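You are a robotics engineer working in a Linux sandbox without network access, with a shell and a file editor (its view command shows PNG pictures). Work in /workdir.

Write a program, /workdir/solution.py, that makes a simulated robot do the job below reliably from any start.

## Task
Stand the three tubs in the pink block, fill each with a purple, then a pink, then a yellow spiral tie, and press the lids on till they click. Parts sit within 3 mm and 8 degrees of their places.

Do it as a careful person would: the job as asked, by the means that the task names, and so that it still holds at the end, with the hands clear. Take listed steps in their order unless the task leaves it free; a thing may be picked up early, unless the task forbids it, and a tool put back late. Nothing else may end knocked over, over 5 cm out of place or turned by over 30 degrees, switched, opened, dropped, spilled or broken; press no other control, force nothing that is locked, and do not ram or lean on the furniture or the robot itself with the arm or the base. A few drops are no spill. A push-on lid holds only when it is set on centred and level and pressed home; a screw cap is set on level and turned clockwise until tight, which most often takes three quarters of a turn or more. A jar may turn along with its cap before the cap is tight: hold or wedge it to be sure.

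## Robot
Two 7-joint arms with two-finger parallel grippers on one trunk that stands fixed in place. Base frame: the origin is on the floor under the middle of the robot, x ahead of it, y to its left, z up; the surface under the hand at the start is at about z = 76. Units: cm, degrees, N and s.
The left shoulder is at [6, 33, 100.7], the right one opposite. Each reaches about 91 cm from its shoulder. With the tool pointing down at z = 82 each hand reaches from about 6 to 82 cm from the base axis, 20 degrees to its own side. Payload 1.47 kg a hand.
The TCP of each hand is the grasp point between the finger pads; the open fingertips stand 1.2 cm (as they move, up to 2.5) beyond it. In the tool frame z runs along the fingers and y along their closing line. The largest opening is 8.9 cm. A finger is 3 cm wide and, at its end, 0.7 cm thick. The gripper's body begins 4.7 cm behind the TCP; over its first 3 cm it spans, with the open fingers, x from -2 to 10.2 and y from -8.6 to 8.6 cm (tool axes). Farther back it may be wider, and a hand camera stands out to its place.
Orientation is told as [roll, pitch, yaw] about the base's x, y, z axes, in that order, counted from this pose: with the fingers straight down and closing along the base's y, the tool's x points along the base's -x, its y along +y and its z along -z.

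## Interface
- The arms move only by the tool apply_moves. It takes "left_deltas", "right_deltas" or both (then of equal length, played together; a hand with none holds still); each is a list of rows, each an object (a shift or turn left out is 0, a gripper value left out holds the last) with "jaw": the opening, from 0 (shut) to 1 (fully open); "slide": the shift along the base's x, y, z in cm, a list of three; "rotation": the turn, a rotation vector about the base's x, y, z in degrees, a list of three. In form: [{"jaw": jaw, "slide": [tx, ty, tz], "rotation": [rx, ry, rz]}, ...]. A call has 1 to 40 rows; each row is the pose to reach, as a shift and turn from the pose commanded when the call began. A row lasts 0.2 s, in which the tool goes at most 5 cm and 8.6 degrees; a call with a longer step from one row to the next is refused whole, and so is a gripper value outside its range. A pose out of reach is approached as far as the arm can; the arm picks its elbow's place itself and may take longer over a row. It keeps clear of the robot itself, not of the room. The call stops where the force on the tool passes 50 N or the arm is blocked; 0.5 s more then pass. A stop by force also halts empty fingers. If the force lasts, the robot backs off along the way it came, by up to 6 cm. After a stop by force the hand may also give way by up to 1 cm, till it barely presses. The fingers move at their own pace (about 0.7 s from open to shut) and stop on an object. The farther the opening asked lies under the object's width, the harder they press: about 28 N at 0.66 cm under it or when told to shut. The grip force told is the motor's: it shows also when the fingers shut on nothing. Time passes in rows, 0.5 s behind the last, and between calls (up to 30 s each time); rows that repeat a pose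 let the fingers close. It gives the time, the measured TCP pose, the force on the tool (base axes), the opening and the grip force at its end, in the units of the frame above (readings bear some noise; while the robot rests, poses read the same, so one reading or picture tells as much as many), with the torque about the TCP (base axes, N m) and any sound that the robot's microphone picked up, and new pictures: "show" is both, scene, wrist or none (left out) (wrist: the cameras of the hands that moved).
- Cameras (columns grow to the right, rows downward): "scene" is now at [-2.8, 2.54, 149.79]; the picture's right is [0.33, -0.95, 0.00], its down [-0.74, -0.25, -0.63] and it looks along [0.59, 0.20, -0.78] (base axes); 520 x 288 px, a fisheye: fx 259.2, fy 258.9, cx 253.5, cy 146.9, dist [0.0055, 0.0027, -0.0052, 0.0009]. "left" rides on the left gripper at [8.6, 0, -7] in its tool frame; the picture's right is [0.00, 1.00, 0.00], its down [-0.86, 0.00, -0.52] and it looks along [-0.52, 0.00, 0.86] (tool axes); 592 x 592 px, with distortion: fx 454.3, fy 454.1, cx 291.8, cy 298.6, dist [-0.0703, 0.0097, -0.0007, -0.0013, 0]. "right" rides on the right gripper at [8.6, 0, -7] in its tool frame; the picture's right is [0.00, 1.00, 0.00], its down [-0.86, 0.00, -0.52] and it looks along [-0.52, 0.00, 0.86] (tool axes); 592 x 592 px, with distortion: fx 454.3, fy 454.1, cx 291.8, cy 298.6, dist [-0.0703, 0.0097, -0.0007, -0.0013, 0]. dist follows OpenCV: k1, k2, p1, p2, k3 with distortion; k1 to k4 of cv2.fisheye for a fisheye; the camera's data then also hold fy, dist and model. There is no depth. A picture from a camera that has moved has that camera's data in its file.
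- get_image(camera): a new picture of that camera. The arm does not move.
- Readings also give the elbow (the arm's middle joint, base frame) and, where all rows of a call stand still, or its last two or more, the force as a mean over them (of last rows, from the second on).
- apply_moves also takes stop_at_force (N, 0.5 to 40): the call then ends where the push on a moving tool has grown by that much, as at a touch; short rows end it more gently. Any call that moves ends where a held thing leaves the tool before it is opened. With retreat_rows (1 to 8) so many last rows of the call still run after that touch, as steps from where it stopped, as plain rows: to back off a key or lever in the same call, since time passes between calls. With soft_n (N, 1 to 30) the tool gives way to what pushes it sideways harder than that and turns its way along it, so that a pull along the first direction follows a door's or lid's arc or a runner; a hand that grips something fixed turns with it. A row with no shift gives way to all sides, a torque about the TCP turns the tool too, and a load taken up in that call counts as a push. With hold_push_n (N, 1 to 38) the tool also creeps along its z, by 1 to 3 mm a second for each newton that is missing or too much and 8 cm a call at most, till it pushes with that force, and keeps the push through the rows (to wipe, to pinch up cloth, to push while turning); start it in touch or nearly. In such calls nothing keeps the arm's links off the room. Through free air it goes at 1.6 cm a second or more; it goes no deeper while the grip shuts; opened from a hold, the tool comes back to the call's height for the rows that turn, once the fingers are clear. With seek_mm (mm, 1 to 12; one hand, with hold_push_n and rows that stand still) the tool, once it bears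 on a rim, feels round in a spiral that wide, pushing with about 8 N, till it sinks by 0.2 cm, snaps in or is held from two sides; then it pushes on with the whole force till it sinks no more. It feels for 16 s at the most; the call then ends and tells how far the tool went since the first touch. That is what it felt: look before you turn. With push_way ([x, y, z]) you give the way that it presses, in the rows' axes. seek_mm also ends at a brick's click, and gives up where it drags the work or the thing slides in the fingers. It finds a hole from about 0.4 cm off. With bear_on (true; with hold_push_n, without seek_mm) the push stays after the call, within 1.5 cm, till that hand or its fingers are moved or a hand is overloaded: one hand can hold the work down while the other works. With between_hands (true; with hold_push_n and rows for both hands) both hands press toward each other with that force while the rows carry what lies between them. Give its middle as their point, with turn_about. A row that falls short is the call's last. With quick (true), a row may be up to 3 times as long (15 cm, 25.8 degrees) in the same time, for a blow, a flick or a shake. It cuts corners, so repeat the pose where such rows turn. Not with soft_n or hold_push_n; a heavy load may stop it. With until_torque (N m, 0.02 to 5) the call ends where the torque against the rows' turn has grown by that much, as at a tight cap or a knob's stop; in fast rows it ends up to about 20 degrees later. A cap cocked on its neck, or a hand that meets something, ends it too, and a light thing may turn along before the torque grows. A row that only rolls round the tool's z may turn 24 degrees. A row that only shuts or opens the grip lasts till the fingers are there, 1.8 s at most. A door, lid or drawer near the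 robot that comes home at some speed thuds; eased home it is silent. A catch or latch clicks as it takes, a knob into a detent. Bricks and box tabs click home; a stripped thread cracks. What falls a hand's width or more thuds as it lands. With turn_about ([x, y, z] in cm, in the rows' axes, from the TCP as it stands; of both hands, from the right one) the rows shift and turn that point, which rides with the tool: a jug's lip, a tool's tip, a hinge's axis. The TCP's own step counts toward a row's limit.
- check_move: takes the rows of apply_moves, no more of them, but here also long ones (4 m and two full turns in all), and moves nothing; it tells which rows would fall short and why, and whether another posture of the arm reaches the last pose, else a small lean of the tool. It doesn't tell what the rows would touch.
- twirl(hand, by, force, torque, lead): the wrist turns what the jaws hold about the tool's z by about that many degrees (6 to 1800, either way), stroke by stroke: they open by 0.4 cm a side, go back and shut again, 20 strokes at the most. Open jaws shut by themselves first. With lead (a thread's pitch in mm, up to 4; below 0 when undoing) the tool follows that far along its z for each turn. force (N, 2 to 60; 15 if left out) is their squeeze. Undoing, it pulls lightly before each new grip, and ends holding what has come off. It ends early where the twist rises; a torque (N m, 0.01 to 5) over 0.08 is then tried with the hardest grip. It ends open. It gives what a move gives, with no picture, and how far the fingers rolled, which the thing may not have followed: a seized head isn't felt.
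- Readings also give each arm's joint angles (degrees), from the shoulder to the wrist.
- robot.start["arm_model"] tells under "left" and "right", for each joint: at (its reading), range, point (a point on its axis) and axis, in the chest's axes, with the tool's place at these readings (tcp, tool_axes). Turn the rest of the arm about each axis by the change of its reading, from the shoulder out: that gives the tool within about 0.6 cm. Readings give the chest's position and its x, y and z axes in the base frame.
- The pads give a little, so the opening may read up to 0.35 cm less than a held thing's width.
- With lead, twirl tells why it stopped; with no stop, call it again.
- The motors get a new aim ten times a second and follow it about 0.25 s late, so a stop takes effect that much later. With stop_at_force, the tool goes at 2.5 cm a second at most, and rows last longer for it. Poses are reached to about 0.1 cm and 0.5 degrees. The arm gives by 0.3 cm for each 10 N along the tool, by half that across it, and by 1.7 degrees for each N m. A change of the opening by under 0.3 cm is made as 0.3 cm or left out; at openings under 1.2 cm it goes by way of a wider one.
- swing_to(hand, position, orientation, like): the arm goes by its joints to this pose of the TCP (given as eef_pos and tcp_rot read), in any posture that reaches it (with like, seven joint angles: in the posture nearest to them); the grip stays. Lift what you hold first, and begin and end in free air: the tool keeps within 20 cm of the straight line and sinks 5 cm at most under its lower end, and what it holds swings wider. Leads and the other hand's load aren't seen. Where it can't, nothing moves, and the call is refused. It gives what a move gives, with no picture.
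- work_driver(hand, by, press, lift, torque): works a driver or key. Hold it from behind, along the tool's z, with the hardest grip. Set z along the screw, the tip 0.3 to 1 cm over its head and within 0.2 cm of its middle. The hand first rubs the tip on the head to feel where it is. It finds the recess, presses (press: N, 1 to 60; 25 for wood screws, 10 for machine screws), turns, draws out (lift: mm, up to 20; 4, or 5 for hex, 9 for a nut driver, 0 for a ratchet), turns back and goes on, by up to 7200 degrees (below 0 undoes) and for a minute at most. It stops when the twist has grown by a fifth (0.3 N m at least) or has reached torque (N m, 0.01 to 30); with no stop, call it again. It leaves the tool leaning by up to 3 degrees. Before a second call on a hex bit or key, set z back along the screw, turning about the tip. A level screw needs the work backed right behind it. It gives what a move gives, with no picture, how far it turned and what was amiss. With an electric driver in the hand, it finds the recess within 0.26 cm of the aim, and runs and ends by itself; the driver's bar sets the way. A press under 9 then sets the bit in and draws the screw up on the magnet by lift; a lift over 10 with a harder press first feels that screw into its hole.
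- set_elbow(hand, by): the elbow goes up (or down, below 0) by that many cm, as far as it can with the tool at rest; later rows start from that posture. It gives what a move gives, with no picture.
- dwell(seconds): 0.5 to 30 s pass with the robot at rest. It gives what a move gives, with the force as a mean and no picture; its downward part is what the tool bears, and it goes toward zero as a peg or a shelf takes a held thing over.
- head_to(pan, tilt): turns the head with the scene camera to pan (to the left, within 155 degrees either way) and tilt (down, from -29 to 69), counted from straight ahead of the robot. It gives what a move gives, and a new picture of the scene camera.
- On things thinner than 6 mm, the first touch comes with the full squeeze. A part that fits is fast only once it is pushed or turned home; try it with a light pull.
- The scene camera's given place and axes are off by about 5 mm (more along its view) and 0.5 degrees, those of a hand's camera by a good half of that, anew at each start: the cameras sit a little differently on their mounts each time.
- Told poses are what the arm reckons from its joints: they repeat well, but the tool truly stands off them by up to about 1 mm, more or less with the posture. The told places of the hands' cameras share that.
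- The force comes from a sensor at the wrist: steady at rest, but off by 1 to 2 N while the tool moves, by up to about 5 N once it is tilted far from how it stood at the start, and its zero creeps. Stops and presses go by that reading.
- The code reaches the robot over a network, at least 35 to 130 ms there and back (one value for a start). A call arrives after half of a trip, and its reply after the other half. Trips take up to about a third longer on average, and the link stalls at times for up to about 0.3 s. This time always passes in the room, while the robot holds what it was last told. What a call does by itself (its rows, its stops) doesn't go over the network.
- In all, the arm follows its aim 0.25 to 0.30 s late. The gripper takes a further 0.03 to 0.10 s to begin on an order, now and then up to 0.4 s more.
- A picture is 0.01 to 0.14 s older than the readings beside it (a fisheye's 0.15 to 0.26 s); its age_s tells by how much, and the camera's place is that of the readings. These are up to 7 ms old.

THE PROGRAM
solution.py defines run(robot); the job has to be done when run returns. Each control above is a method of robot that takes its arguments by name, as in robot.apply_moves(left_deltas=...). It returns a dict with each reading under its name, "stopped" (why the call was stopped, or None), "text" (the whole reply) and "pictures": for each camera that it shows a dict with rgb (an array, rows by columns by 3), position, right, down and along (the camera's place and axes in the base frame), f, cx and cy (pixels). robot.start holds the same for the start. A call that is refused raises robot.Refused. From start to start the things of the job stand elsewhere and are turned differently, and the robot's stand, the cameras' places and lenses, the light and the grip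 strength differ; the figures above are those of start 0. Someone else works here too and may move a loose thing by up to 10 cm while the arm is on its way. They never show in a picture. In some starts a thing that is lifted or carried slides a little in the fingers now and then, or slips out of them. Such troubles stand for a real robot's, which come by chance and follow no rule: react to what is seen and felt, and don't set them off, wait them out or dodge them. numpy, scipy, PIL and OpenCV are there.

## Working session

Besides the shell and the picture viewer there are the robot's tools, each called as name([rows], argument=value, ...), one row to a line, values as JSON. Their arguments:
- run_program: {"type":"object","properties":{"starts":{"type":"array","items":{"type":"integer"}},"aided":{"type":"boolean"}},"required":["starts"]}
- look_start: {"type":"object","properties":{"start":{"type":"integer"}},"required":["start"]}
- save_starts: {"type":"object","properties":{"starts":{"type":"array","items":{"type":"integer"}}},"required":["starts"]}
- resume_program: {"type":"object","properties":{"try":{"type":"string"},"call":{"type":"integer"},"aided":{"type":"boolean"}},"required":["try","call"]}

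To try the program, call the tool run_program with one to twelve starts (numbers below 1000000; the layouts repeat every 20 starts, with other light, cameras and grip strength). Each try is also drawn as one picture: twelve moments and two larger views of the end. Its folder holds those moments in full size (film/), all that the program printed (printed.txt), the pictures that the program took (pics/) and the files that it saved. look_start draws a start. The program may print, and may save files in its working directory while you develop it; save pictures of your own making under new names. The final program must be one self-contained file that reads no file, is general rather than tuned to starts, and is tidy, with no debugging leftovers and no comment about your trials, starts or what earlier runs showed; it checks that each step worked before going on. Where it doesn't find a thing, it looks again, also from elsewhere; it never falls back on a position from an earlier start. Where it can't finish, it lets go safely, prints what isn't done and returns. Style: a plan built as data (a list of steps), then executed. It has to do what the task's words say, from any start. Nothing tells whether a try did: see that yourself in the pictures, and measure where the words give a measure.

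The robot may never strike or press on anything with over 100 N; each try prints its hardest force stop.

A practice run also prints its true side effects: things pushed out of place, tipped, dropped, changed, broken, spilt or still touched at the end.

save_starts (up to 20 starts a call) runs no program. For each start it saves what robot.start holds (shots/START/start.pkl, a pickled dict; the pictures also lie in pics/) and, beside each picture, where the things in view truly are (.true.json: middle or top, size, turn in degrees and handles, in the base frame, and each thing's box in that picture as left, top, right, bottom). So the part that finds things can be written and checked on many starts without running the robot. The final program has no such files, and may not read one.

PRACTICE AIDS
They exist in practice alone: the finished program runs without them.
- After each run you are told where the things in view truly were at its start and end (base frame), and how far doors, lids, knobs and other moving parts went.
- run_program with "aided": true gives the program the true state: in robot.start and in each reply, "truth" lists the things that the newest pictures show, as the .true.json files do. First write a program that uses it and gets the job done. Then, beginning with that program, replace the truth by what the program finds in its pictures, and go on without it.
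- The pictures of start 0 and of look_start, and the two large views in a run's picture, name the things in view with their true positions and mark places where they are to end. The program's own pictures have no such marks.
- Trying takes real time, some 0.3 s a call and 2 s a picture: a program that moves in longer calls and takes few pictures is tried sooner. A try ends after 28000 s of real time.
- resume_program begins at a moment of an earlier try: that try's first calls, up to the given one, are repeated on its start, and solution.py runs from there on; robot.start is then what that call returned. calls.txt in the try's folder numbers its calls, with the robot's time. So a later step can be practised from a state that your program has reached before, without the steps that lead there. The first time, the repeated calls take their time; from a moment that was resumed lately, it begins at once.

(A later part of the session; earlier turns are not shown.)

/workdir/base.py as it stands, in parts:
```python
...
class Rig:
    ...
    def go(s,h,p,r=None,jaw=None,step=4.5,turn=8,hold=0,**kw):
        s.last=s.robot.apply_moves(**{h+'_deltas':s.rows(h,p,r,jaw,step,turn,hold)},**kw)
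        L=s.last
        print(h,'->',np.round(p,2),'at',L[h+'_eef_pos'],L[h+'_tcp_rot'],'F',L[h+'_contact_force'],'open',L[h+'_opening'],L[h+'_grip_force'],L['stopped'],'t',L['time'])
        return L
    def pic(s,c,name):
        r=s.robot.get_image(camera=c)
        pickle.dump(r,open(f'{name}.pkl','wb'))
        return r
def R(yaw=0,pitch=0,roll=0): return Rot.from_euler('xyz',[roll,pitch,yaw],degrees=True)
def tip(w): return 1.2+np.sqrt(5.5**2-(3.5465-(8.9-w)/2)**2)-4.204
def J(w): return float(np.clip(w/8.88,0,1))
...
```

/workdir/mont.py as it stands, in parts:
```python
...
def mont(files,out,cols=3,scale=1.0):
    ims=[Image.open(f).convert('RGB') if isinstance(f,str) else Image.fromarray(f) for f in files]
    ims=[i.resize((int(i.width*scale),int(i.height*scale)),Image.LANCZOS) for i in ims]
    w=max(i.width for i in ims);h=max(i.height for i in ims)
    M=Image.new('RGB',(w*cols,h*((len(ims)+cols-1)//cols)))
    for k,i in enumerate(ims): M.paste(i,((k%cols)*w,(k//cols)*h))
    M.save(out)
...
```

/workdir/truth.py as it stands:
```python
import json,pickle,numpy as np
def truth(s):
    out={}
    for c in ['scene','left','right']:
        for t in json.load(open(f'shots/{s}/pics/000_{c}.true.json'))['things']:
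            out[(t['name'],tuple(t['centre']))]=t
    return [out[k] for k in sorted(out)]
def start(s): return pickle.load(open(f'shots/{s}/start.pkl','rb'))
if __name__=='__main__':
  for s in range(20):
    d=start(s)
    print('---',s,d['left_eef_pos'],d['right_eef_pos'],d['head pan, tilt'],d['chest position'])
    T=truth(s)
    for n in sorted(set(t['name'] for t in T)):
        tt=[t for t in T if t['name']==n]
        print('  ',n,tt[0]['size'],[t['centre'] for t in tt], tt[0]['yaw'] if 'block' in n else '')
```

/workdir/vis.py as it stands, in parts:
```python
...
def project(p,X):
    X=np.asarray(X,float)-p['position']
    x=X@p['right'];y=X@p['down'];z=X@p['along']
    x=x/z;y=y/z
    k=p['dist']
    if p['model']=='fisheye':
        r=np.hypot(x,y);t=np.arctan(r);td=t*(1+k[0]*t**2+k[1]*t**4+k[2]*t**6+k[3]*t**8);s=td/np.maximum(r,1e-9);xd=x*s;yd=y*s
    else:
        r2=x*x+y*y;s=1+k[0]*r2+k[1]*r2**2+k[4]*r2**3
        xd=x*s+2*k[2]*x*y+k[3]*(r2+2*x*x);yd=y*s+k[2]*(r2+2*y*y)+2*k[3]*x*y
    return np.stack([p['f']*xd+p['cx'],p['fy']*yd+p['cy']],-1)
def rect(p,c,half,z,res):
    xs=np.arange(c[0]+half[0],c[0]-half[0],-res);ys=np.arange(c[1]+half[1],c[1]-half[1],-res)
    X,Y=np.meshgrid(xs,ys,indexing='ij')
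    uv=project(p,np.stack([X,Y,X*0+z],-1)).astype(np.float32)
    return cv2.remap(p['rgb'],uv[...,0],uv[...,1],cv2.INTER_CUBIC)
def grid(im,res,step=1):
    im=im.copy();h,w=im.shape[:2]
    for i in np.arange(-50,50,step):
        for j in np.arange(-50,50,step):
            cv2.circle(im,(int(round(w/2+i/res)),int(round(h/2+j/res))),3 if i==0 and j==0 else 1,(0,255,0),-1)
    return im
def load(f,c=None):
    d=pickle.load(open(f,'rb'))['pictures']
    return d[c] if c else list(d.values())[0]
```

View /tmp/m.png

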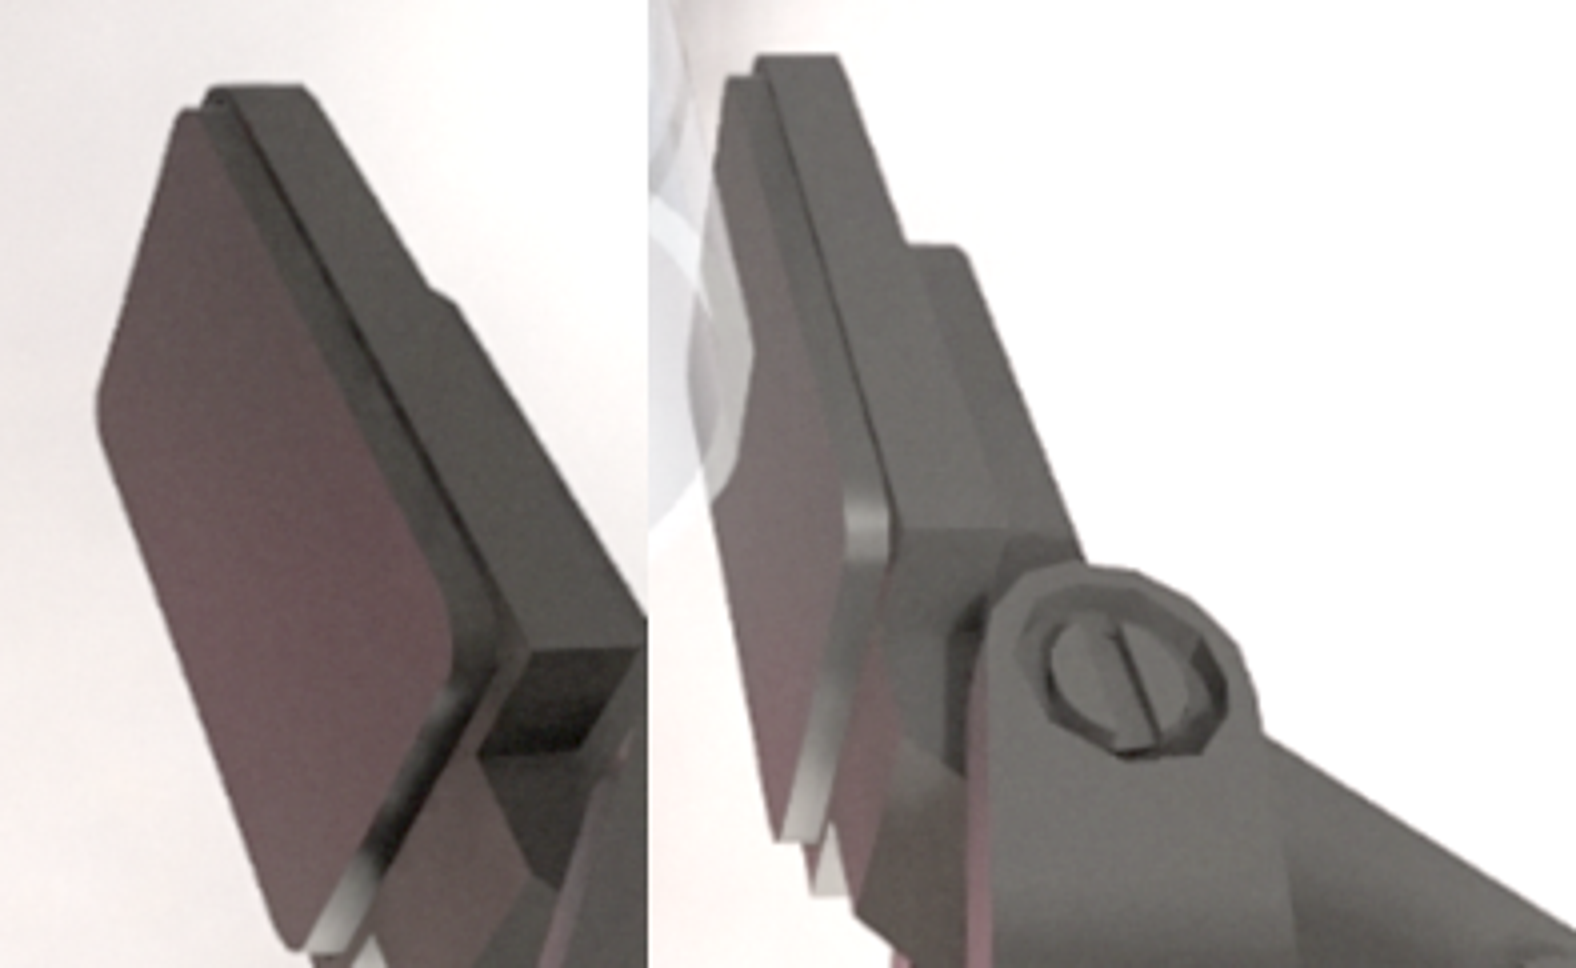

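```bash
cd /workdir; python3 - <<'E'
s=open('base.py').read()
s=s.replace("""        pickle.dump(r,open(f'{name}.pkl','wb'))""","""        r['last']={k:v for k,v in s.last.items() if k not in ('pictures','truth')}
        pickle.dump(r,open(f'{name}.pkl','wb'))""")
open('base.py','w').write(s)
E
cat base.py > solution.py; cat >> solution.py <<'E'
def run(robot):
    g=Rig(robot)
    B=[t for t in robot.start['truth'] if 'block' in t['name']][0]['centre']
    def shot(h,p,r,n,jaw=None):
        g.go(h,p,r,jaw=jaw,hold=1); g.pic(h,n)
    shot('right',[55,-14,108],R(0),'R2')
    shot('right',[32,-14,112],R(0),'R1')
    g.go('right',[38,-35,112],R(-20))
    shot('left',[30,15,112],R(0),'L1')
    shot('left',[38,48,112],R(40),'L3')
    shot('left',[56,42,108],R(25),'L4')
    shot('left',[50,18,112],R(0),'L2')
    shot('left',[B[0]-3,B[1],97],R(0),'C1')
    shot('left',[B[0]-2,B[1],90],R(0),'C2',J(6.5))
    shot('left',[B[0]-1,B[1],85],R(0),'C3',J(4.5))
    shot('left',[B[0]-2,B[1]-4,90],R(50),'C4',J(3))
    shot('left',[B[0]-4,B[1]-3,98],R(95),'C5',J(8.88))
    g.go('left',[B[0]-4,B[1]-3,106],R(95))
    shot('left',[B[0]+3,B[1],106],R(170),'C6',J(8.88))
    print('.'*2500)
E
```

```text
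(no output)
```

run_program(starts=[101,105,107,110], aided=true)

```text
start 101: the program ran to its end; ended at 28 s after 26 calls; force stops 0; side effects: none; picture: runs/008_start101/film.png
truly, at the start (base frame, cm): counter display block middle [55.7, 14.2, 77.0], turned -88.0 degrees; tie tub middle [40.5, 28.8, 77.8], turned 19.0 degrees; spiral hair tie middle [48.3, 40.0, 76.9], turned 91.0 degrees; spiral hair tie middle [47.2, -8.3, 76.9], turned 104.0 degrees; tie tub middle [45.1, 15.3, 77.8], turned -45.0 degrees; spiral hair tie middle [37.1, -12.7, 76.9], turned 127.0 degrees; spiral hair tie middle [41.6, 41.5, 76.9], turned 148.0 degrees; spiral hair tie middle [47.9, -15.1, 76.9], turned 161.0 degrees; tie tub middle [71.8, -12.3, 77.8], turned 10.0 degrees; spiral hair tie middle [51.7, 46.0, 76.9], turned 171.0 degrees; spiral hair tie middle [41.7, -17.8, 76.9], turned -176.0 degrees; spiral hair tie middle [40.5, -6.8, 76.9], turned -159.0 degrees; tub lid middle [31.0, 27.4, 76.6], turned -69.0 degrees; tub lid middle [30.8, 13.8, 76.6], turned 75.0 degrees; tub lid middle [34.7, 5.7, 76.6], turned -85.0 degrees; second spiral tie basin middle [42.9, -12.2, 79.0], turned -93.0 degrees
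truly, at the end (base frame, cm): counter display block middle [55.7, 14.2, 77.0], turned -88.0 degrees; tie tub middle [40.5, 28.8, 77.8], turned 19.0 degrees; spiral hair tie middle [48.3, 40.0, 76.9], turned 91.0 degrees; spiral hair tie middle [47.2, -8.3, 76.9], turned 104.0 degrees; tie tub middle [45.1, 15.3, 77.8], turned -45.0 degrees; spiral hair tie middle [37.1, -12.7, 76.9], turned 127.0 degrees; spiral hair tie middle [41.6, 41.5, 76.9], turned 148.0 degrees; spiral hair tie middle [47.9, -15.1, 76.9], turned 161.0 degrees; tie tub middle [71.8, -12.3, 77.8], turned 10.0 degrees; spiral hair tie middle [51.7, 46.0, 76.9], turned 171.0 degrees; spiral hair tie middle [41.7, -17.8, 76.9], turned -176.0 degrees; spiral hair tie middle [40.5, -6.8, 76.9], turned -159.0 degrees; tub lid middle [31.0, 27.4, 76.6], turned -69.0 degrees; tub lid middle [30.8, 13.8, 76.6], turned 75.0 degrees; tub lid middle [34.7, 5.7, 76.6], turned -85.0 degrees; leaflet middle [79.8, 14.6, 89.3], turned -83.0 degrees
..............................................................................................................................................................................................................................................................................................................................................................................................................................................................................................................................................................................................................................................................................................................................................................................................................................................................................................................................................................................................................................................................................................................................................................................................................................................................................................................................................................................................................................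.....................................................................................................................................................................................................................................................................................................................................................................................................................................................................................................................................................................................................................................................................................................................................................................................................................................................................................................................................................................................................................................................................................................................................................................

start 105: the program ran to its end; ended at 26 s after 26 calls; force stops 0; side effects: none; picture: runs/008_start105/film.png
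truly, at the start (base frame, cm): counter display block middle [50.9, 15.1, 77.0], turned -91.0 degrees; tie tub middle [40.8, 29.3, 77.8], turned -92.0 degrees; spiral hair tie middle [38.9, 42.9, 76.9], turned 101.0 degrees; spiral hair tie middle [45.8, -12.4, 76.9], turned 104.0 degrees; spiral hair tie middle [35.9, 53.6, 76.9], turned 135.0 degrees; tie tub middle [38.0, 18.3, 77.8], turned -44.0 degrees; spiral hair tie middle [35.7, -16.8, 76.9], turned 127.0 degrees; spiral hair tie middle [32.1, 43.2, 76.9], turned 158.0 degrees; spiral hair tie middle [46.5, -19.1, 76.9], turned 161.0 degrees; tie tub middle [36.5, 7.5, 77.8], turned -36.0 degrees; spiral hair tie middle [41.3, 49.3, 76.9], turned -179.0 degrees; spiral hair tie middle [40.2, -21.9, 76.9], turned -176.0 degrees; spiral hair tie middle [39.1, -10.9, 76.9], turned -159.0 degrees; tub lid middle [25.4, 27.3, 76.6], turned -66.0 degrees; tub lid middle [29.3, 18.3, 76.6], turned 2.0 degrees; tub lid middle [27.0, 4.4, 76.6], turned 112.0 degrees
truly, at the end (base frame, cm): counter display block middle [50.9, 15.1, 77.0], turned -91.0 degrees; tie tub middle [40.8, 29.3, 77.8], turned -92.0 degrees; spiral hair tie middle [38.9, 42.9, 76.9], turned 101.0 degrees; spiral hair tie middle [45.8, -12.4, 76.9], turned 104.0 degrees; spiral hair tie middle [35.9, 53.6, 76.9], turned 135.0 degrees; tie tub middle [38.0, 18.3, 77.8], turned -44.0 degrees; spiral hair tie middle [35.7, -16.8, 76.9], turned 127.0 degrees; spiral hair tie middle [32.1, 43.2, 76.9], turned 158.0 degrees; spiral hair tie middle [46.5, -19.1, 76.9], turned 161.0 degrees; tie tub middle [36.5, 7.5, 77.8], turned -36.0 degrees; spiral hair tie middle [41.3, 49.3, 76.9], turned -179.0 degrees; spiral hair tie middle [40.2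, -21.9, 76.9], turned -176.0 degrees; spiral hair tie middle [39.1, -10.9, 76.9], turned -159.0 degrees; tub lid middle [25.4, 27.3, 76.6], turned -66.0 degrees; tub lid middle [29.3, 18.3, 76.6], turned 2.0 degrees; tub lid middle [27.0, 4.4, 76.6], turned 112.0 degrees
...............................................................................................................................................................................................................................................................................................................................................................................................................................................................................................................................................................................................................................................................................................................................................................................................................................................................................................................................................................................................................................................................................................................................................................................................................................................................................................................................................................................................................................................................................................................................................................................................................................................................................................................................................................................................................................................................................................................................................................................................................................................................................................................................................................................................................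....................................................................................................................................................................................................................................................................................................................................................................................

start 107: the program ran to its end; ended at 25 s after 26 calls; force stops 0; side effects: none; picture: runs/008_start107/film.png
truly, at the start (base frame, cm): counter display block middle [58.1, 17.9, 77.0], turned -84.0 degrees; tie tub middle [45.2, 28.2, 77.8], turned 40.0 degrees; spiral hair tie middle [53.3, -13.4, 76.9], turned 106.0 degrees; tie tub middle [48.1, 15.9, 77.8], turned -105.0 degrees; spiral hair tie middle [43.4, -18.2, 76.9], turned 129.0 degrees; spiral hair tie middle [54.2, -20.1, 76.9], turned 163.0 degrees; tie tub middle [66.1, -3.7, 77.8], turned 39.0 degrees; spiral hair tie middle [48.1, -23.1, 76.9], turned -174.0 degrees; spiral hair tie middle [46.6, -12.2, 76.9], turned -157.0 degrees; tub lid middle [37.3, 19.6, 76.6], turned 145.0 degrees; tub lid middle [46.4, 4.8, 76.6], turned 84.0 degrees; tub lid middle [37.2, 8.6, 76.6], turned -23.0 degrees; second spiral tie basin middle [49.1, -17.4, 79.0], turned -91.0 degrees; leaflet middle [75.4, 25.6, 89.3], turned -88.0 degrees; first spiral tie basin middle [47.6, 49.0, 79.0], turned -103.0 degrees
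truly, at the end (base frame, cm): counter display block middle [58.1, 17.9, 77.0], turned -84.0 degrees; tie tub middle [45.2, 28.2, 77.8], turned 40.0 degrees; spiral hair tie middle [48.6, 43.3, 76.9], turned 77.0 degrees; spiral hair tie middle [53.3, -13.4, 76.9], turned 106.0 degrees; spiral hair tie middle [50.1, 54.2, 76.9], turned 111.0 degrees; tie tub middle [48.1, 15.9, 77.8], turned -105.0 degrees; spiral hair tie middle [43.4, -18.2, 76.9], turned 129.0 degrees; spiral hair tie middle [42.5, 46.2, 76.9], turned 134.0 degrees; spiral hair tie middle [54.2, -20.1, 76.9], turned 163.0 degrees; tie tub middle [66.1, -3.7, 77.8], turned 39.0 degrees; spiral hair tie middle [53.3, 48.2, 76.9], turned 157.0 degrees; spiral hair tie middle [48.1, -23.1, 76.9], turned -174.0 degrees; spiral hair tie middle [46.6, -12.2, 76.9], turned -157.0 degrees; tub lid middle [37.3, 19.6, 76.6], turned 145.0 degrees; tub lid middle [46.4, 4.8, 76.6], turned 84.0 degrees; tub lid middle [37.2, 8.6, 76.6], turned -23.0 degrees
.....................................................................................................................................................................................................................................................................................................................................................................................................................................................................................................................................................................................................................................................................................................................................................................................................................................................................................................................................................................................................................................................................................................................................................................................................................................................................................................................................................................................................................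..............................................................................................................................................................................................................................................................................................................................................................................................................................................................................................................................................................................................................................................................................................................................................................................................................................................................................................................................................................................................................................................................................................................................................................................

start 110: the program ran to its end; ended at 29 s after 26 calls; force stops 0; side effects: none; picture: runs/008_start110/film.png
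truly, at the start (base frame, cm): counter display block middle [59.4, 21.4, 77.0], turned -106.0 degrees; tie tub middle [41.9, 16.1, 77.8], turned -122.0 degrees; spiral hair tie middle [43.8, 48.1, 76.9], turned 99.0 degrees; spiral hair tie middle [43.8, -4.7, 76.9], turned 105.0 degrees; spiral hair tie middle [41.0, 58.8, 76.9], turned 133.0 degrees; tie tub middle [63.4, 41.3, 77.8], turned 23.0 degrees; spiral hair tie middle [33.8, -9.4, 76.9], turned 128.0 degrees; spiral hair tie middle [37.0, 48.5, 76.9], turned 156.0 degrees; spiral hair tie middle [44.6, -11.5, 76.9], turned 162.0 degrees; tie tub middle [61.5, 1.6, 77.8], turned 108.0 degrees; spiral hair tie middle [46.3, 54.4, 76.9], turned 179.0 degrees; spiral hair tie middle [38.4, -14.4, 76.9], turned -175.0 degrees; spiral hair tie middle [37.1, -3.4, 76.9], turned -158.0 degrees; tub lid middle [33.7, 28.7, 76.6], turned 115.0 degrees; tub lid middle [46.1, 33.4, 76.6], turned -60.0 degrees; tub lid middle [32.6, 9.0, 76.6], turned 149.0 degrees
truly, at the end (base frame, cm): counter display block middle [59.4, 21.4, 77.0], turned -106.0 degrees; tie tub middle [41.9, 16.1, 77.8], turned -122.0 degrees; spiral hair tie middle [43.8, 48.1, 76.9], turned 99.0 degrees; spiral hair tie middle [43.8, -4.7, 76.9], turned 105.0 degrees; spiral hair tie middle [41.0, 58.8, 76.9], turned 133.0 degrees; tie tub middle [63.4, 41.3, 77.8], turned 23.0 degrees; spiral hair tie middle [33.8, -9.4, 76.9], turned 128.0 degrees; spiral hair tie middle [44.6, -11.5, 76.9], turned 162.0 degrees; tie tub middle [61.5, 1.6, 77.8], turned 108.0 degrees; spiral hair tie middle [46.3, 54.4, 76.9], turned 179.0 degrees; spiral hair tie middle [38.4, -14.4, 76.9], turned -175.0 degrees; spiral hair tie middle [37.1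, -3.4, 76.9], turned -158.0 degrees; tub lid middle [33.7, 28.7, 76.6], turned 115.0 degrees; tub lid middle [46.1, 33.4, 76.6], turned -60.0 degrees; tub lid middle [32.6, 9.0, 76.6], turned 149.0 degrees; leaflet middle [80.0, 18.0, 89.3], turned -85.0 degrees
........................................................................................................................................................................................................................................................................................................................................................................................................................................................................................................................................................................................................................................................................................................................................................................................................................................................................................................................................................................................................................................................................................................................................................................................................................................................................................................................................................................................................................................................................................................................................................................................................................................................................................................................................................................................................................................................................................................................................................................................................................................................................................................................................................................................................................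...........................................................................................................................................................................................................................................................................................................................................................................
```

```bash
cd /workdir; ls runs; cut -c1-150 runs/*start101/printed.txt
```

```text
002_start1
003_start0
004_start0
008_start101
008_start105
008_start107
008_start110
right -> [ 55 -14 108] at [54.97, -14.03, 108.0] [0.0, 0.1, 0.1] F [0.1, 0.5, 0.1] open 8.88 0.0 None t 1.6
right -> [ 32 -14 112] at [32.04, -13.99, 111.99] [0.0, 0.0, 0.0] F [-0.2, -0.3, 0.0] open 8.88 0.1 None t 3.8
right -> [ 38 -35 112] at [38.03, -34.88, 112.03] [-0.1, -0.3, -20.1] F [0.1, 0.0, 0.1] open 8.88 0.1 None t 6.4
left -> [ 30  15 112] at [29.98, 15.01, 111.99] [0.0, -0.1, 0.1] F [-0.1, -0.2, 0.0] open 8.88 0.0 None t 7.6
left -> [ 38  48 112] at [38.0, 48.06, 112.02] [0.0, 0.3, 40.0] F [-0.1, -0.2, 0.3] open 8.88 0.0 None t 10.4
left -> [ 56  42 108] at [56.05, 41.86, 107.97] [0.1, -0.2, 24.8] F [0.2, -0.1, 0.6] open 8.88 0.1 None t 12.4
left -> [ 50  18 112] at [49.94, 18.04, 112.06] [-0.1, -0.1, -0.1] F [-0.1, -0.1, 0.1] open 8.88 0.1 None t 14.8
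left -> [52.7 14.2 97. ] at [52.67, 14.2, 96.94] [0.1, 0.2, 0.0] F [0.0, -0.2, 0.2] open 8.88 0.0 None t 16.6
left -> [53.7 14.2 90. ] at [53.71, 14.25, 90.03] [-0.1, -0.1, 0.1] F [0.2, 0.1, 0.0] open 6.48 0.0 None t 18.0
left -> [54.7 14.2 85. ] at [54.71, 14.15, 84.94] [0.0, -0.1, 0.1] F [0.0, 0.3, -0.2] open 4.49 0.1 None t 19.4
left -> [53.7 10.2 90. ] at [53.75, 10.16, 90.12] [-0.2, 0.0, 50.1] F [0.0, -0.2, 0.1] open 3.0 0.1 None t 21.7
left -> [51.7 11.2 98. ] at [51.71, 11.23, 97.98] [0.4, 0.2, 94.8] F [0.1, -0.2, 0.1] open 8.88 0.0 None t 24.0
left -> [ 51.7  11.2 106. ] at [51.68, 11.24, 105.97] [-0.2, -0.3, 95.1] F [-0.3, -0.1, 0.4] open 8.88 0.2 None t 25.3
left -> [ 58.7  14.2 106. ] at [58.68, 14.18, 106.0] [0.1, 0.0, 169.9] F [-0.1, 0.0, 0.1] open 8.88 0.0 None t 28.2
......................................................................................................................................................
```

```bash
cd /workdir; python3 -c "
from vis import *; from mont import mont
n='R2 R1 L1 L3 L4 L2 C4 C6'.split()
mont([load(f'runs/008_start110/{k}.pkl')['rgb'] for k in n],'/tmp/m.png',4,0.75)"
```

```text
(no output)
```

View /tmp/m.png

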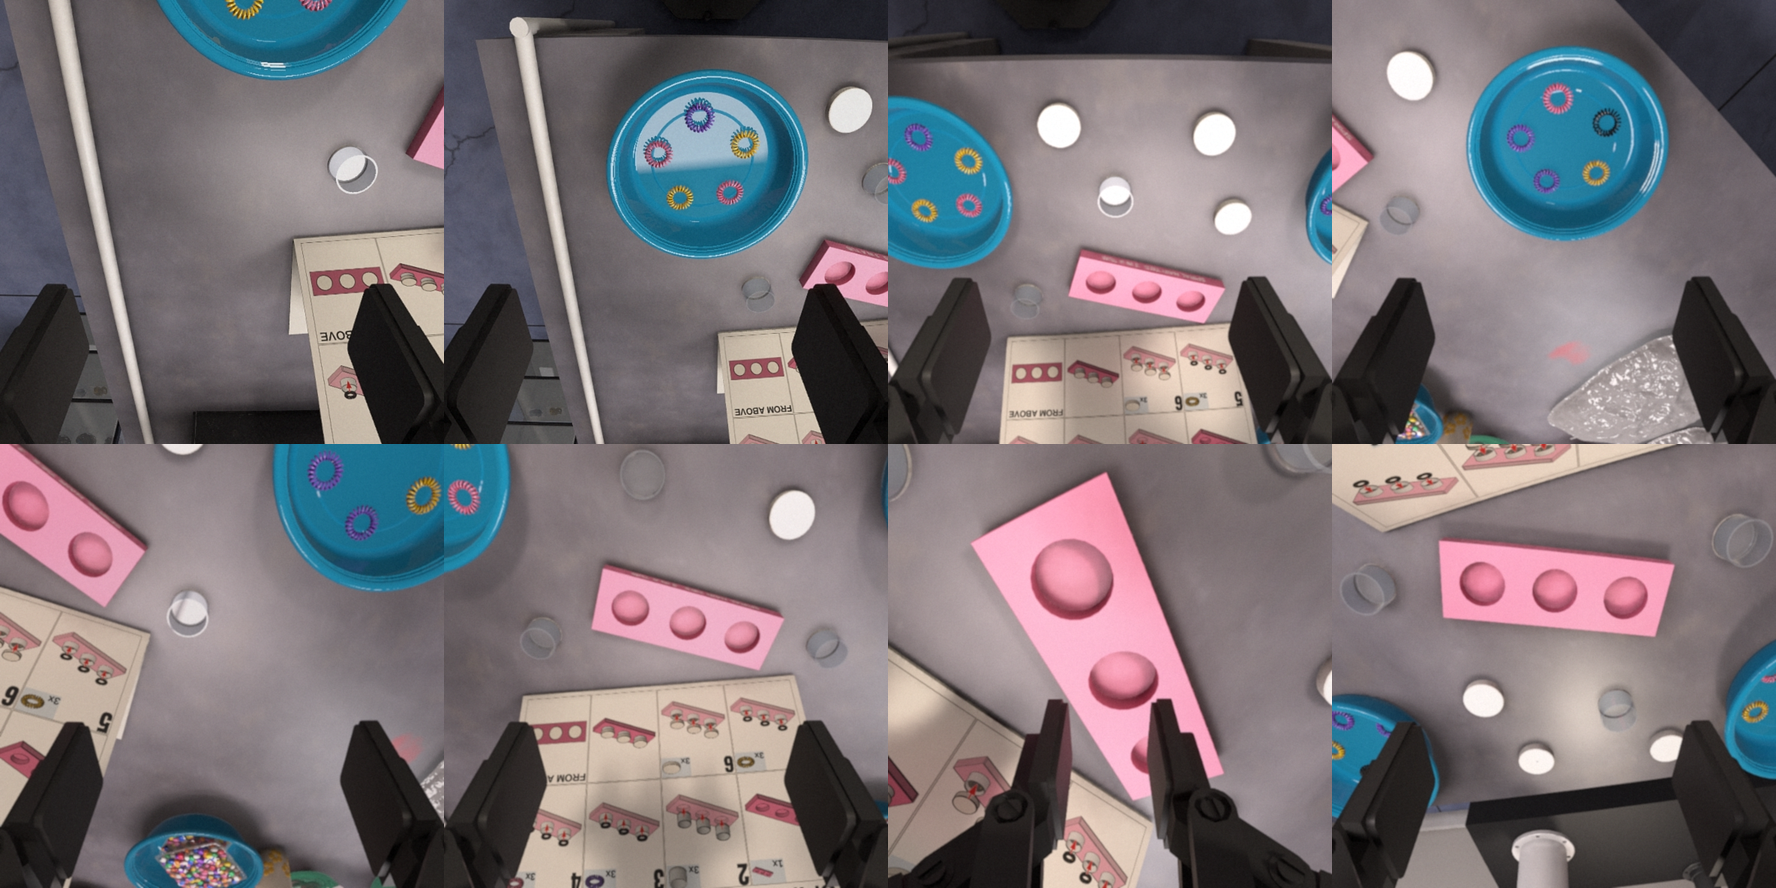

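```bash
mkdir -p /workdir/dev; cd /workdir; cat > dev/cal1.py <<'E'
import sys; sys.path.insert(0,'/workdir')
from vis import *
from truth import *
from scipy.spatial.transform import Rotation as Rot
from scipy.optimize import least_squares
from scipy.ndimage import gaussian_filter1d
np.set_printoptions(precision=3,suppress=True,linewidth=150)
def cam(p,m):
    R0=np.column_stack([p['right'],p['down'],p['along']])
    R=R0@Rot.from_rotvec(m[3:6],degrees=True).as_matrix()
    q=dict(p,position=p['position']+R0@m[:3],right=R[:,0],down=R[:,1],along=R[:,2])
    if len(m)>6:
        q['f']=p['f']*(1+m[6]/100);q['fy']=p['fy']*(1+m[6]/100);q['cx']=p['cx']+m[7];q['cy']=p['cy']+m[8];q['dist']=p['dist']+np.array([m[9]/100,0,0,0,0])
    return q
def edges(img,uv,n,reach,pol=0):
    t=np.arange(-reach-2,reach+2.01,0.5)
    P=(uv[:,None]+t[None,:,None]*n[:,None]).astype(np.float32)
    prof=cv2.remap(img,P[...,0],P[...,1],cv2.INTER_LINEAR,borderMode=cv2.BORDER_REPLICATE)
    d=gaussian_filter1d(prof,1.6,axis=1,order=1)*2
    s=np.linalg.norm(d,axis=2) if d.ndim==3 else (np.abs(d) if pol==0 else d*pol)
    s2=s.copy(); s2[:,:4]=0; s2[:,-4:]=0
    k=np.clip(s2.argmax(1),1,len(t)-2);i=np.arange(len(k))
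    a,b,c=s[i,k-1],s[i,k],s[i,k+1]
    off=t[k]+0.25*(a-c)/np.minimum(a-2*b+c,-1e-6)
    ok=(b>=a)&(b>=c)&(uv.min(1)>reach+2)&(uv.max(1)<589-reach)
    return uv+off[:,None]*n,b*ok
def blockpts(b,G):
    L,W,pitch,r=G;P=[];N=[]
    for s in (-1,1):
        for t in np.linspace(-.46,.46,30): P.append([s*W/2,t*L]);N.append([s,0])
        for t in np.linspace(-.4,.4,12): P.append([t*W,s*L/2]);N.append([0,s])
    for k in(-1,0,1):
        for a in np.arange(0,360,10):
            d=np.array([np.cos(np.radians(a)),np.sin(np.radians(a))]);P.append(np.array([0,k*pitch])+r*d);N.append(-d)
    P=np.array(P);N=np.array(N,float);a=np.radians(b[2]);M=np.array([[np.cos(a),np.sin(a)],[-np.sin(a),np.cos(a)]])
    return np.c_[P@M+b[:2],np.full(len(P),78.)],np.c_[N@M,np.zeros(len(P))]
def normals(q,P,N):
    uv=project(q,P);T=np.cross(N,[0,0,1.]);t=project(q,P+.01*T)-uv;n=np.c_[t[:,1],-t[:,0]];n/=np.linalg.norm(n,axis=1)[:,None]
    n*=np.sign(((project(q,P+.01*N)-uv)*n).sum(1))[:,None];return uv,n
if __name__=='__main__':
  res={}
  for lens in (0,1):
   for s in [101,105,107,110]:
    V=[load(f'runs/008_start{s}/{k}.pkl') for k in 'L1 L2 L4 C1 C2 C3 C4 C5 C6'.split()]
    t=[t for t in truth(s%20) if 'block' in t['name']][0]
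    b0=np.array([*t['centre'][:2],(t['yaw'])%180-90])
    x=np.r_[b0,24.4,8.4,7.8,2.43,np.zeros(10 if lens else 6)]
    for reach in (14,8,4,3,2):
        obs=[]
        for p in V:
            q=cam(p,x[7:]);uv,n=normals(q,*blockpts(x[:3],x[3:7]))
            e,st=edges((p['rgb'][...,0].astype(np.float32)/255)**1.0*255,uv,n,reach,-1)
            dark=cv2.erode(p['rgb'].max(2),np.ones((15,15),np.uint8))[np.clip(uv[:,1],0,591).astype(int),np.clip(uv[:,0],0,591).astype(int)]<45
            ok=(st>5)&~dark;obs.append((p,ok,e[ok],n[ok]))
        def f(x,split=False):
            P=blockpts(x[:3],x[3:7])[0]
            r=[((project(cam(p,x[7:]),P[ok])-e)*n).sum(1) for p,ok,e,n in obs]
            return r if split else np.concatenate(r+[(x[3:5]-[24.4,8.4])*(300 if reach>2 else 100)])
        x=least_squares(f,x,loss='cauchy',f_scale=reach/3).x
    print(s,'blk',x[:3]-b0,'G',x[3:7],'m',x[7:]);print('   ',np.array([np.sqrt(np.mean(r**2)) for r in f(x,True)]))
    res[s,lens]=x
  pickle.dump(res,open('dev/cal1.pkl','wb'))
E
python3 dev/cal1.py
```

```text
101 blk [-0.073  0.055  0.204] G [24.416  8.405  7.808  2.426] m [ 0.    -0.192 -0.603 -0.163 -0.01  -0.053]
    [0.17  0.176 0.526 0.184 0.187 0.307 0.232 0.208 0.206]
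105 blk [-0.083 -0.1   -0.522] G [24.388  8.388  7.799  2.428] m [ 0.136  0.152 -0.53  -0.144  0.406  0.072]
    [0.172 0.196 0.244 0.433 0.336 0.277 0.2   0.214 0.179]
107 blk [ 0.051 -0.071  0.259] G [24.403  8.398  7.814  2.439] m [ 0.086 -0.044 -0.343 -0.117 -0.244  0.39 ]
    [0.14  0.21  0.225 0.364 0.306 0.376 0.263 0.23  0.221]
110 blk [-0.052 -0.004  0.127] G [24.4    8.402  7.8    2.422] m [-0.166  0.177 -0.679 -0.031  0.231  0.354]
    [0.334 0.184 0.207 0.213 0.531 0.324 0.36  0.25  0.488]
101 blk [-0.071  0.05   0.207] G [24.413  8.402  7.801  2.425] m [-0.007 -0.196 -0.576  0.089 -0.052 -0.051  0.019 -0.431 -2.106 -0.229]
    [0.16  0.162 0.156 0.166 0.177 0.279 0.213 0.207 0.187]
105 blk [-0.084 -0.101 -0.516] G [24.385  8.386  7.798  2.428] m [ 0.135  0.154 -0.55  -0.084  0.44   0.07   0.132  0.281 -0.445 -0.1  ]
    [0.147 0.172 0.241 0.443 0.335 0.277 0.185 0.223 0.179]
107 blk [ 0.051 -0.073  0.265] G [24.4    8.395  7.81   2.438] m [ 0.082 -0.046 -0.303 -0.082 -0.341  0.384 -0.103 -0.863 -0.314 -0.058]
    [0.111 0.204 0.175 0.38  0.295 0.337 0.264 0.223 0.211]
110 blk [-0.054 -0.006  0.119] G [24.398  8.403  7.799  2.422] m [-0.168  0.172 -0.673 -0.029  0.035  0.348 -0.042 -1.669 -0.091  0.122]
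    [0.293 0.172 0.192 0.207 0.499 0.322 0.357 0.258 0.494]
```

```bash
cd /workdir; cat > dev/cal2.py <<'E'
from cal1 import *
from base import tip
res=pickle.load(open('dev/cal1.pkl','rb'))
D=np.diag([-1.,1,-1])
data={}
rel=[]
for s in [101,105,107,110]:
    data[s]=[]
    for k in 'L1 L2 L4 C1 C2 C3 C4 C5'.split():
        r=pickle.load(open(f'runs/008_start{s}/{k}.pkl','rb'));p=r['pictures']['left'];L=r['last']
        R=Rot.from_euler('xyz',L['left_tcp_rot'],degrees=True).as_matrix()@D
        rel.append(np.r_[R.T@(p['position']-L['left_eef_pos']),R.T@p['right'],R.T@p['down'],R.T@p['along']])
        data[s].append((p,L['left_opening']))
print(np.round(np.mean(rel,0),4).tolist(),np.std(rel,0))
a=np.arctan2(.5166,.8562)
def toolcam(p): return dict(p,position=np.array([8.58,0,-7.04]),right=np.array([0,1.,0]),down=np.array([-np.cos(a),0,-np.sin(a)]),along=np.array([-np.sin(a),0,np.cos(a)]))
def fpts(F,w):
    P=[];T=[];I=[]
    segs=[((F[0],F[1],-.6),(F[0],F[1],-3.1),12),((1.05,F[2],F[3]),(-1.05,F[2],F[3]),10),((1.5,.56,F[4]),(1.5,.32,F[4]),4),((F[5],F[6],-1.4),(F[5],F[6],-.5),6),((F[7],F[8],-3.0),(F[7],F[8],-1.3),8)]
    for s in(-1,1):
        for i,(A,B,n) in enumerate(segs):
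            A=(np.array(A)+[0,w/2,tip(w)])*[1,s,1];B=(np.array(B)+[0,w/2,tip(w)])*[1,s,1]
            P+=list(np.linspace(A,B,n));T+=[(B-A)*s]*n;I+=[i+5*(s>0)]*n
    return np.array(P),np.array(T),np.array(I)
def fn(q,P,T):
    uv=project(q,P);t=project(q,P+.01*T)-uv;n=np.c_[-t[:,1],t[:,0]];return uv,n/np.linalg.norm(n,axis=1)[:,None]
F=np.array([-1.45,0,0,-.1,-.05,1.6,.66,.9,1.25])
for reach in(12,8,5,3):
    obs=[]
    for s in data:
        for p,w in data[s]:
            q=cam(toolcam(p),res[s,0][7:]);P,T,I=fpts(F,w);uv,n=fn(q,P,T)
            e,st=edges(p['rgb'].astype(np.float32).mean(2),uv,n,reach,1);ok=st>8
            obs.append((s,p,w,ok,e[ok],n[ok],I[ok]))
    def f(F,split=False):
        r=[((project(cam(toolcam(p),res[s,0][7:]),fpts(F,w)[0][ok])-e)*n).sum(1) for s,p,w,ok,e,n,I in obs]
        return r if split else np.concatenate(r)
    F=least_squares(f,F,loss='cauchy',f_scale=reach/3).x
    print(F)
for o,r in zip(obs,f(F,True)):
    if o[2]<8.8 or o[1] is data[o[0]][1][0]: print(o[0],o[2],np.array([np.median(r[o[6]==i]) if (o[6]==i).any() else 0 for i in range(10)]).round(1))
pickle.dump(F,open('dev/F.pkl','wb'))
E
python3 dev/cal2.py
```

```text
[8.6345, 0.0161, -7.0488, -0.0006, 1.0, -0.0, -0.856, -0.0005, -0.5169, -0.5169, -0.0003, 0.8561] [0.044 0.054 0.019 0.001 0.    0.001 0.    0.001 0.001 0.001 0.001 0.   ]
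[-1.489  0.006  0.007 -0.195 -0.229  1.589  0.687  0.769  1.385]
[-1.498  0.008  0.006 -0.198 -0.231  1.581  0.69   0.773  1.387]
[-1.512  0.01   0.005 -0.197 -0.236  1.572  0.69   0.767  1.387]
[-1.523  0.012  0.005 -0.195 -0.244  1.569  0.689  0.762  1.387]
101 8.88 [ 0.5 -0.3 -0.6  0.1 -0.1  0.6 -0.  -0.7 -0.4 -0.6]
101 6.48 [ 0.3 -0.3 -0.9 -0.1 -0.1  0.6 -0.  -0.9 -0.4 -0.5]
101 4.49 [-0.  -0.3 -0.8  0.2  0.   0.2  0.  -0.7 -0.3 -0.4]
101 3.0 [-0.  -0.2 -0.8  0.2  0.2  0.1 -0.  -0.9  0.  -0.2]
105 8.89 [-0.9 -0.6  0.9  1.2  1.5 -0.   0.2  0.7  0.1  0.1]
105 6.47 [-0.4 -0.1  0.9  0.5  0.6  0.3  0.5  0.  -0.4 -0.4]
105 4.49 [-0.6 -0.3  0.6  0.5  0.7 -0.   0.2  0.5 -0.2 -0.1]
105 3.0 [-0.6 -0.4  0.8  0.4  0.6 -0.   0.1  0.7 -0.2 -0.2]
107 8.87 [ 2.9  1.  -2.5 -3.1 -3.2 -0.6 -1.6 -1.8 -0.1 -0.1]
107 6.48 [ 2.3  1.  -2.6 -2.6 -2.9 -1.  -1.6 -1.8  0.3  0.2]
107 4.5 [ 1.7  0.8 -2.5 -2.1 -2.4 -1.5 -1.8 -2.   0.7  0.6]
107 3.01 [ 1.4  0.8 -2.4 -1.9 -2.2 -1.9 -1.9 -2.1  1.1  1. ]
110 8.87 [ 2.8  2.9  0.5 -2.5 -2.8 -0.4  0.9  1.6  0.3  0.3]
110 6.48 [ 2.3  2.1  0.2 -2.  -2.3 -0.7  0.1  1.2  0.6  0.6]
110 4.48 [ 1.9  2.   0.4 -1.9 -2.2 -0.9 -0.1  1.   0.7  0.7]
110 3.01 [ 1.5  1.2  0.5 -1.2 -1.5 -1.4 -0.8  0.8  1.3  1.3]
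```

```bash
cd /workdir; cat > dev/cal3.py <<'E'
from cal1 import *
from base import tip
src=open('dev/cal2.py').read();exec(src[src.index('a=np.arctan2'):src.index('F=np.array')])
F=pickle.load(open('dev/F.pkl','rb'))
SIG=np.array([.2,.2,.5,.3,.3,.3])
def calib(p,w,F):
    g=p['rgb'].astype(np.float32).mean(2);lg=cv2.GaussianBlur(np.log(g+10),(0,0),1.5)
    P,T,I=fpts(F,w);q0=toolcam(p);uv,n=fn(q0,P,T)
    G=np.stack(np.meshgrid(np.arange(-.8,.81,.08),np.arange(-.8,.81,.08),np.arange(-1.5,1.51,.15)),-1).reshape(-1,3)
    R0=np.column_stack([q0['right'],q0['down'],q0['along']])
    U=project(q0,P[None]-(G@R0.T)[:,None])
    sm=lambda U:cv2.remap(lg,U[...,0].astype(np.float32),U[...,1].astype(np.float32),1,borderMode=cv2.BORDER_REPLICATE)
    sc=np.clip(sm(U+4*n)-sm(U-4*n),-.7,.7).mean(1)
    m=np.r_[G[sc.argmax()],0,0,0]
    for reach in(7,4,2):
        uv,n=fn(cam(q0,m),P,T);e,st=edges(g,uv,n,reach,1);ok=st>5
        f=lambda m:np.r_[((project(cam(q0,m),P[ok])-e[ok])*n[ok]).sum(1),m/SIG*.4]
        r=least_squares(f,m,loss='soft_l1',f_scale=reach/3);m=r.x
    return m,np.sqrt(np.mean(r.fun[:-6]**2)),(q0,w,ok,e,n)
def blockerr(s,p,m):
    t=[t for t in truth(s) if 'block' in t['name']][0];b0=np.array([*t['centre'][:2],(t['yaw'])%180-90,0]);x=b0;q=cam(p,m)
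    def pts(x):
        P,N=blockpts(x[:3],[24.4,8.4,7.8,2.428]);return P+[0,0,x[3]],N
    for reach in(10,5,2):
        uv,n=normals(q,*pts(x));e,st=edges(p['rgb'][...,0].astype(np.float32),uv,n,reach,-1);ok=st>5
        x=least_squares(lambda x:((project(q,pts(x)[0][ok])-e[ok])*n[ok]).sum(1),x,loss='cauchy',f_scale=reach/3).x
    return x-b0
for it in range(2):
  M=[];E=[];O=[];RS=[]
  for s in range(80):
    d=start(s)
    for h in('left','right'):
        m,rms,o=calib(d['pictures'][h],d[h+'_opening'],F);M.append(m);O.append(o);RS.append(rms)
        if h=='left':E.append(blockerr(s,d['pictures'][h],m))
  M=np.array(M);E=np.array(E)
  print('mount mean',M.mean(0),'std',M.std(0),'max',np.abs(M).max(0),'rms',np.percentile(RS,[10,50,90,100]));print('block err',np.median(E,0),E.std(0),np.abs(E).max(0))
  # joint refinement of F by Schur complement
  H=np.zeros((9,9));b=np.zeros(9)
  for m,(q0,w,ok,e,n),rms in zip(M,O,RS):
    if rms>.3: continue
    f=lambda x:np.r_[((project(cam(q0,x[9:]),fpts(x[:9],w)[0][ok])-e[ok])*n[ok]).sum(1),x[9:]/SIG*.4]
    x=np.r_[F,m];r=f(x);Jm=np.array([(f(x+1e-4*v)-r)/1e-4 for v in np.eye(15)]).T;A=Jm.T@Jm;g=Jm.T@r
    K=A[:9,9:]@np.linalg.inv(A[9:,9:]);H+=A[:9,:9]-K@A[9:,:9];b+=g[:9]-K@g[9:]
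  F=F-np.linalg.solve(H+np.eye(9)/.01**2*.16*10,b);print('F',F.round(3).tolist())
pickle.dump(F,open('dev/F2.pkl','wb'))
E
time python3 dev/cal3.py
```

```text
mount mean [-0.006  0.056 -0.055  0.115  0.015 -0.042] std [0.171 0.161 0.334 0.154 0.16  0.219] max [0.58  0.442 0.816 0.573 0.445 1.002] rms [0.163 0.255 0.372 0.623]
block err [-0.061  0.036 -0.027 -0.027] [0.078 0.099 0.253 0.066] [0.229 0.278 0.524 0.19 ]
F [-1.52, 0.015, 0.004, -0.194, -0.245, 1.57, 0.689, 0.759, 1.387]
mount mean [-0.007  0.054 -0.054  0.111  0.022 -0.042] std [0.169 0.16  0.335 0.154 0.163 0.218] max [0.577 0.449 0.815 0.558 0.469 0.997] rms [0.151 0.21  0.329 0.571]
block err [-0.056  0.037 -0.026 -0.033] [0.077 0.099 0.252 0.066] [0.243 0.279 0.531 0.187]
F [-1.518, 0.015, 0.004, -0.193, -0.244, 1.57, 0.688, 0.757, 1.387]
real	0m20.796s
user	0m19.926s
sys	0m1.823s
```

```bash
cd /workdir; python3 - <<'E'
import sys; sys.path.insert(0,'dev')
from cal1 import *
from base import tip
src=open('dev/cal2.py').read();exec(src[src.index('a=np.arctan2'):src.index('F=np.array')])
src=open('dev/cal3.py').read();exec(src[src.index('SIG='):src.index('def blockerr')])
F=pickle.load(open('dev/F2.pkl','rb'))
m=calib(load('runs/003_start0/tub1.pkl'),8.88,F)[0];print(m)
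L=lambda n:cam(load(f'runs/004_start0/{n}.pkl'),m)
ims=[rect(L(n),c,(3.5,3.5),z,0.02)[:350,:350] for n,c,z in [('tie0see',(50.4,50.9),77.2),('tie0grip',(43.9,51.8),77.2),('tie1over',(59.5,19.1),81.1),('tie1drop',(59.5,19.1),78.7),('tie2drop',(59.4,19.1),79.6),('tubdone',(59.4,19.1),80.2),('tie0over',(59.4,19.1),80.2),('tubover',(59.4,19.1),82.0),('tubover',(59.4,19.1),78.4),('lidover',(59.5,19.1),82.3)]]
ims=[grid(i,.02) for i in ims]
b=grid(rect(L('tie0see'),(48.1,55.6),(10,17.5),82,0.04)[:500,:875],.04);c=grid(rect(L('tie0see'),(48.1,55.6),(10,17.5),76.4,0.04)[:500,:875],.04)
Image.fromarray(np.vstack([np.hstack(ims[:5]),np.hstack(ims[5:]),np.hstack([b,c])])).save('/tmp/m.png')
g=ims[1].astype(np.float32).mean(2)
g=rect(L('tie0grip'),(43.9,51.8),(3.5,3.5),77.2,0.02)[...,0].astype(np.float32)
pol=cv2.warpPolar(g,(100,360),(175,175),100,cv2.INTER_LINEAR)
print(np.abs(np.fft.rfft(pol[:,55:85],axis=0)).mean(1)[15:32].round())
E
```

```text
[-0.006  0.245 -0.189  0.206  0.145 -0.057]
[ 324.  408.  258.  740. 1342. 2963. 5288. 2352. 4159. 2046. 1287.  657.  283.  374.  195.  217.  175.]
```

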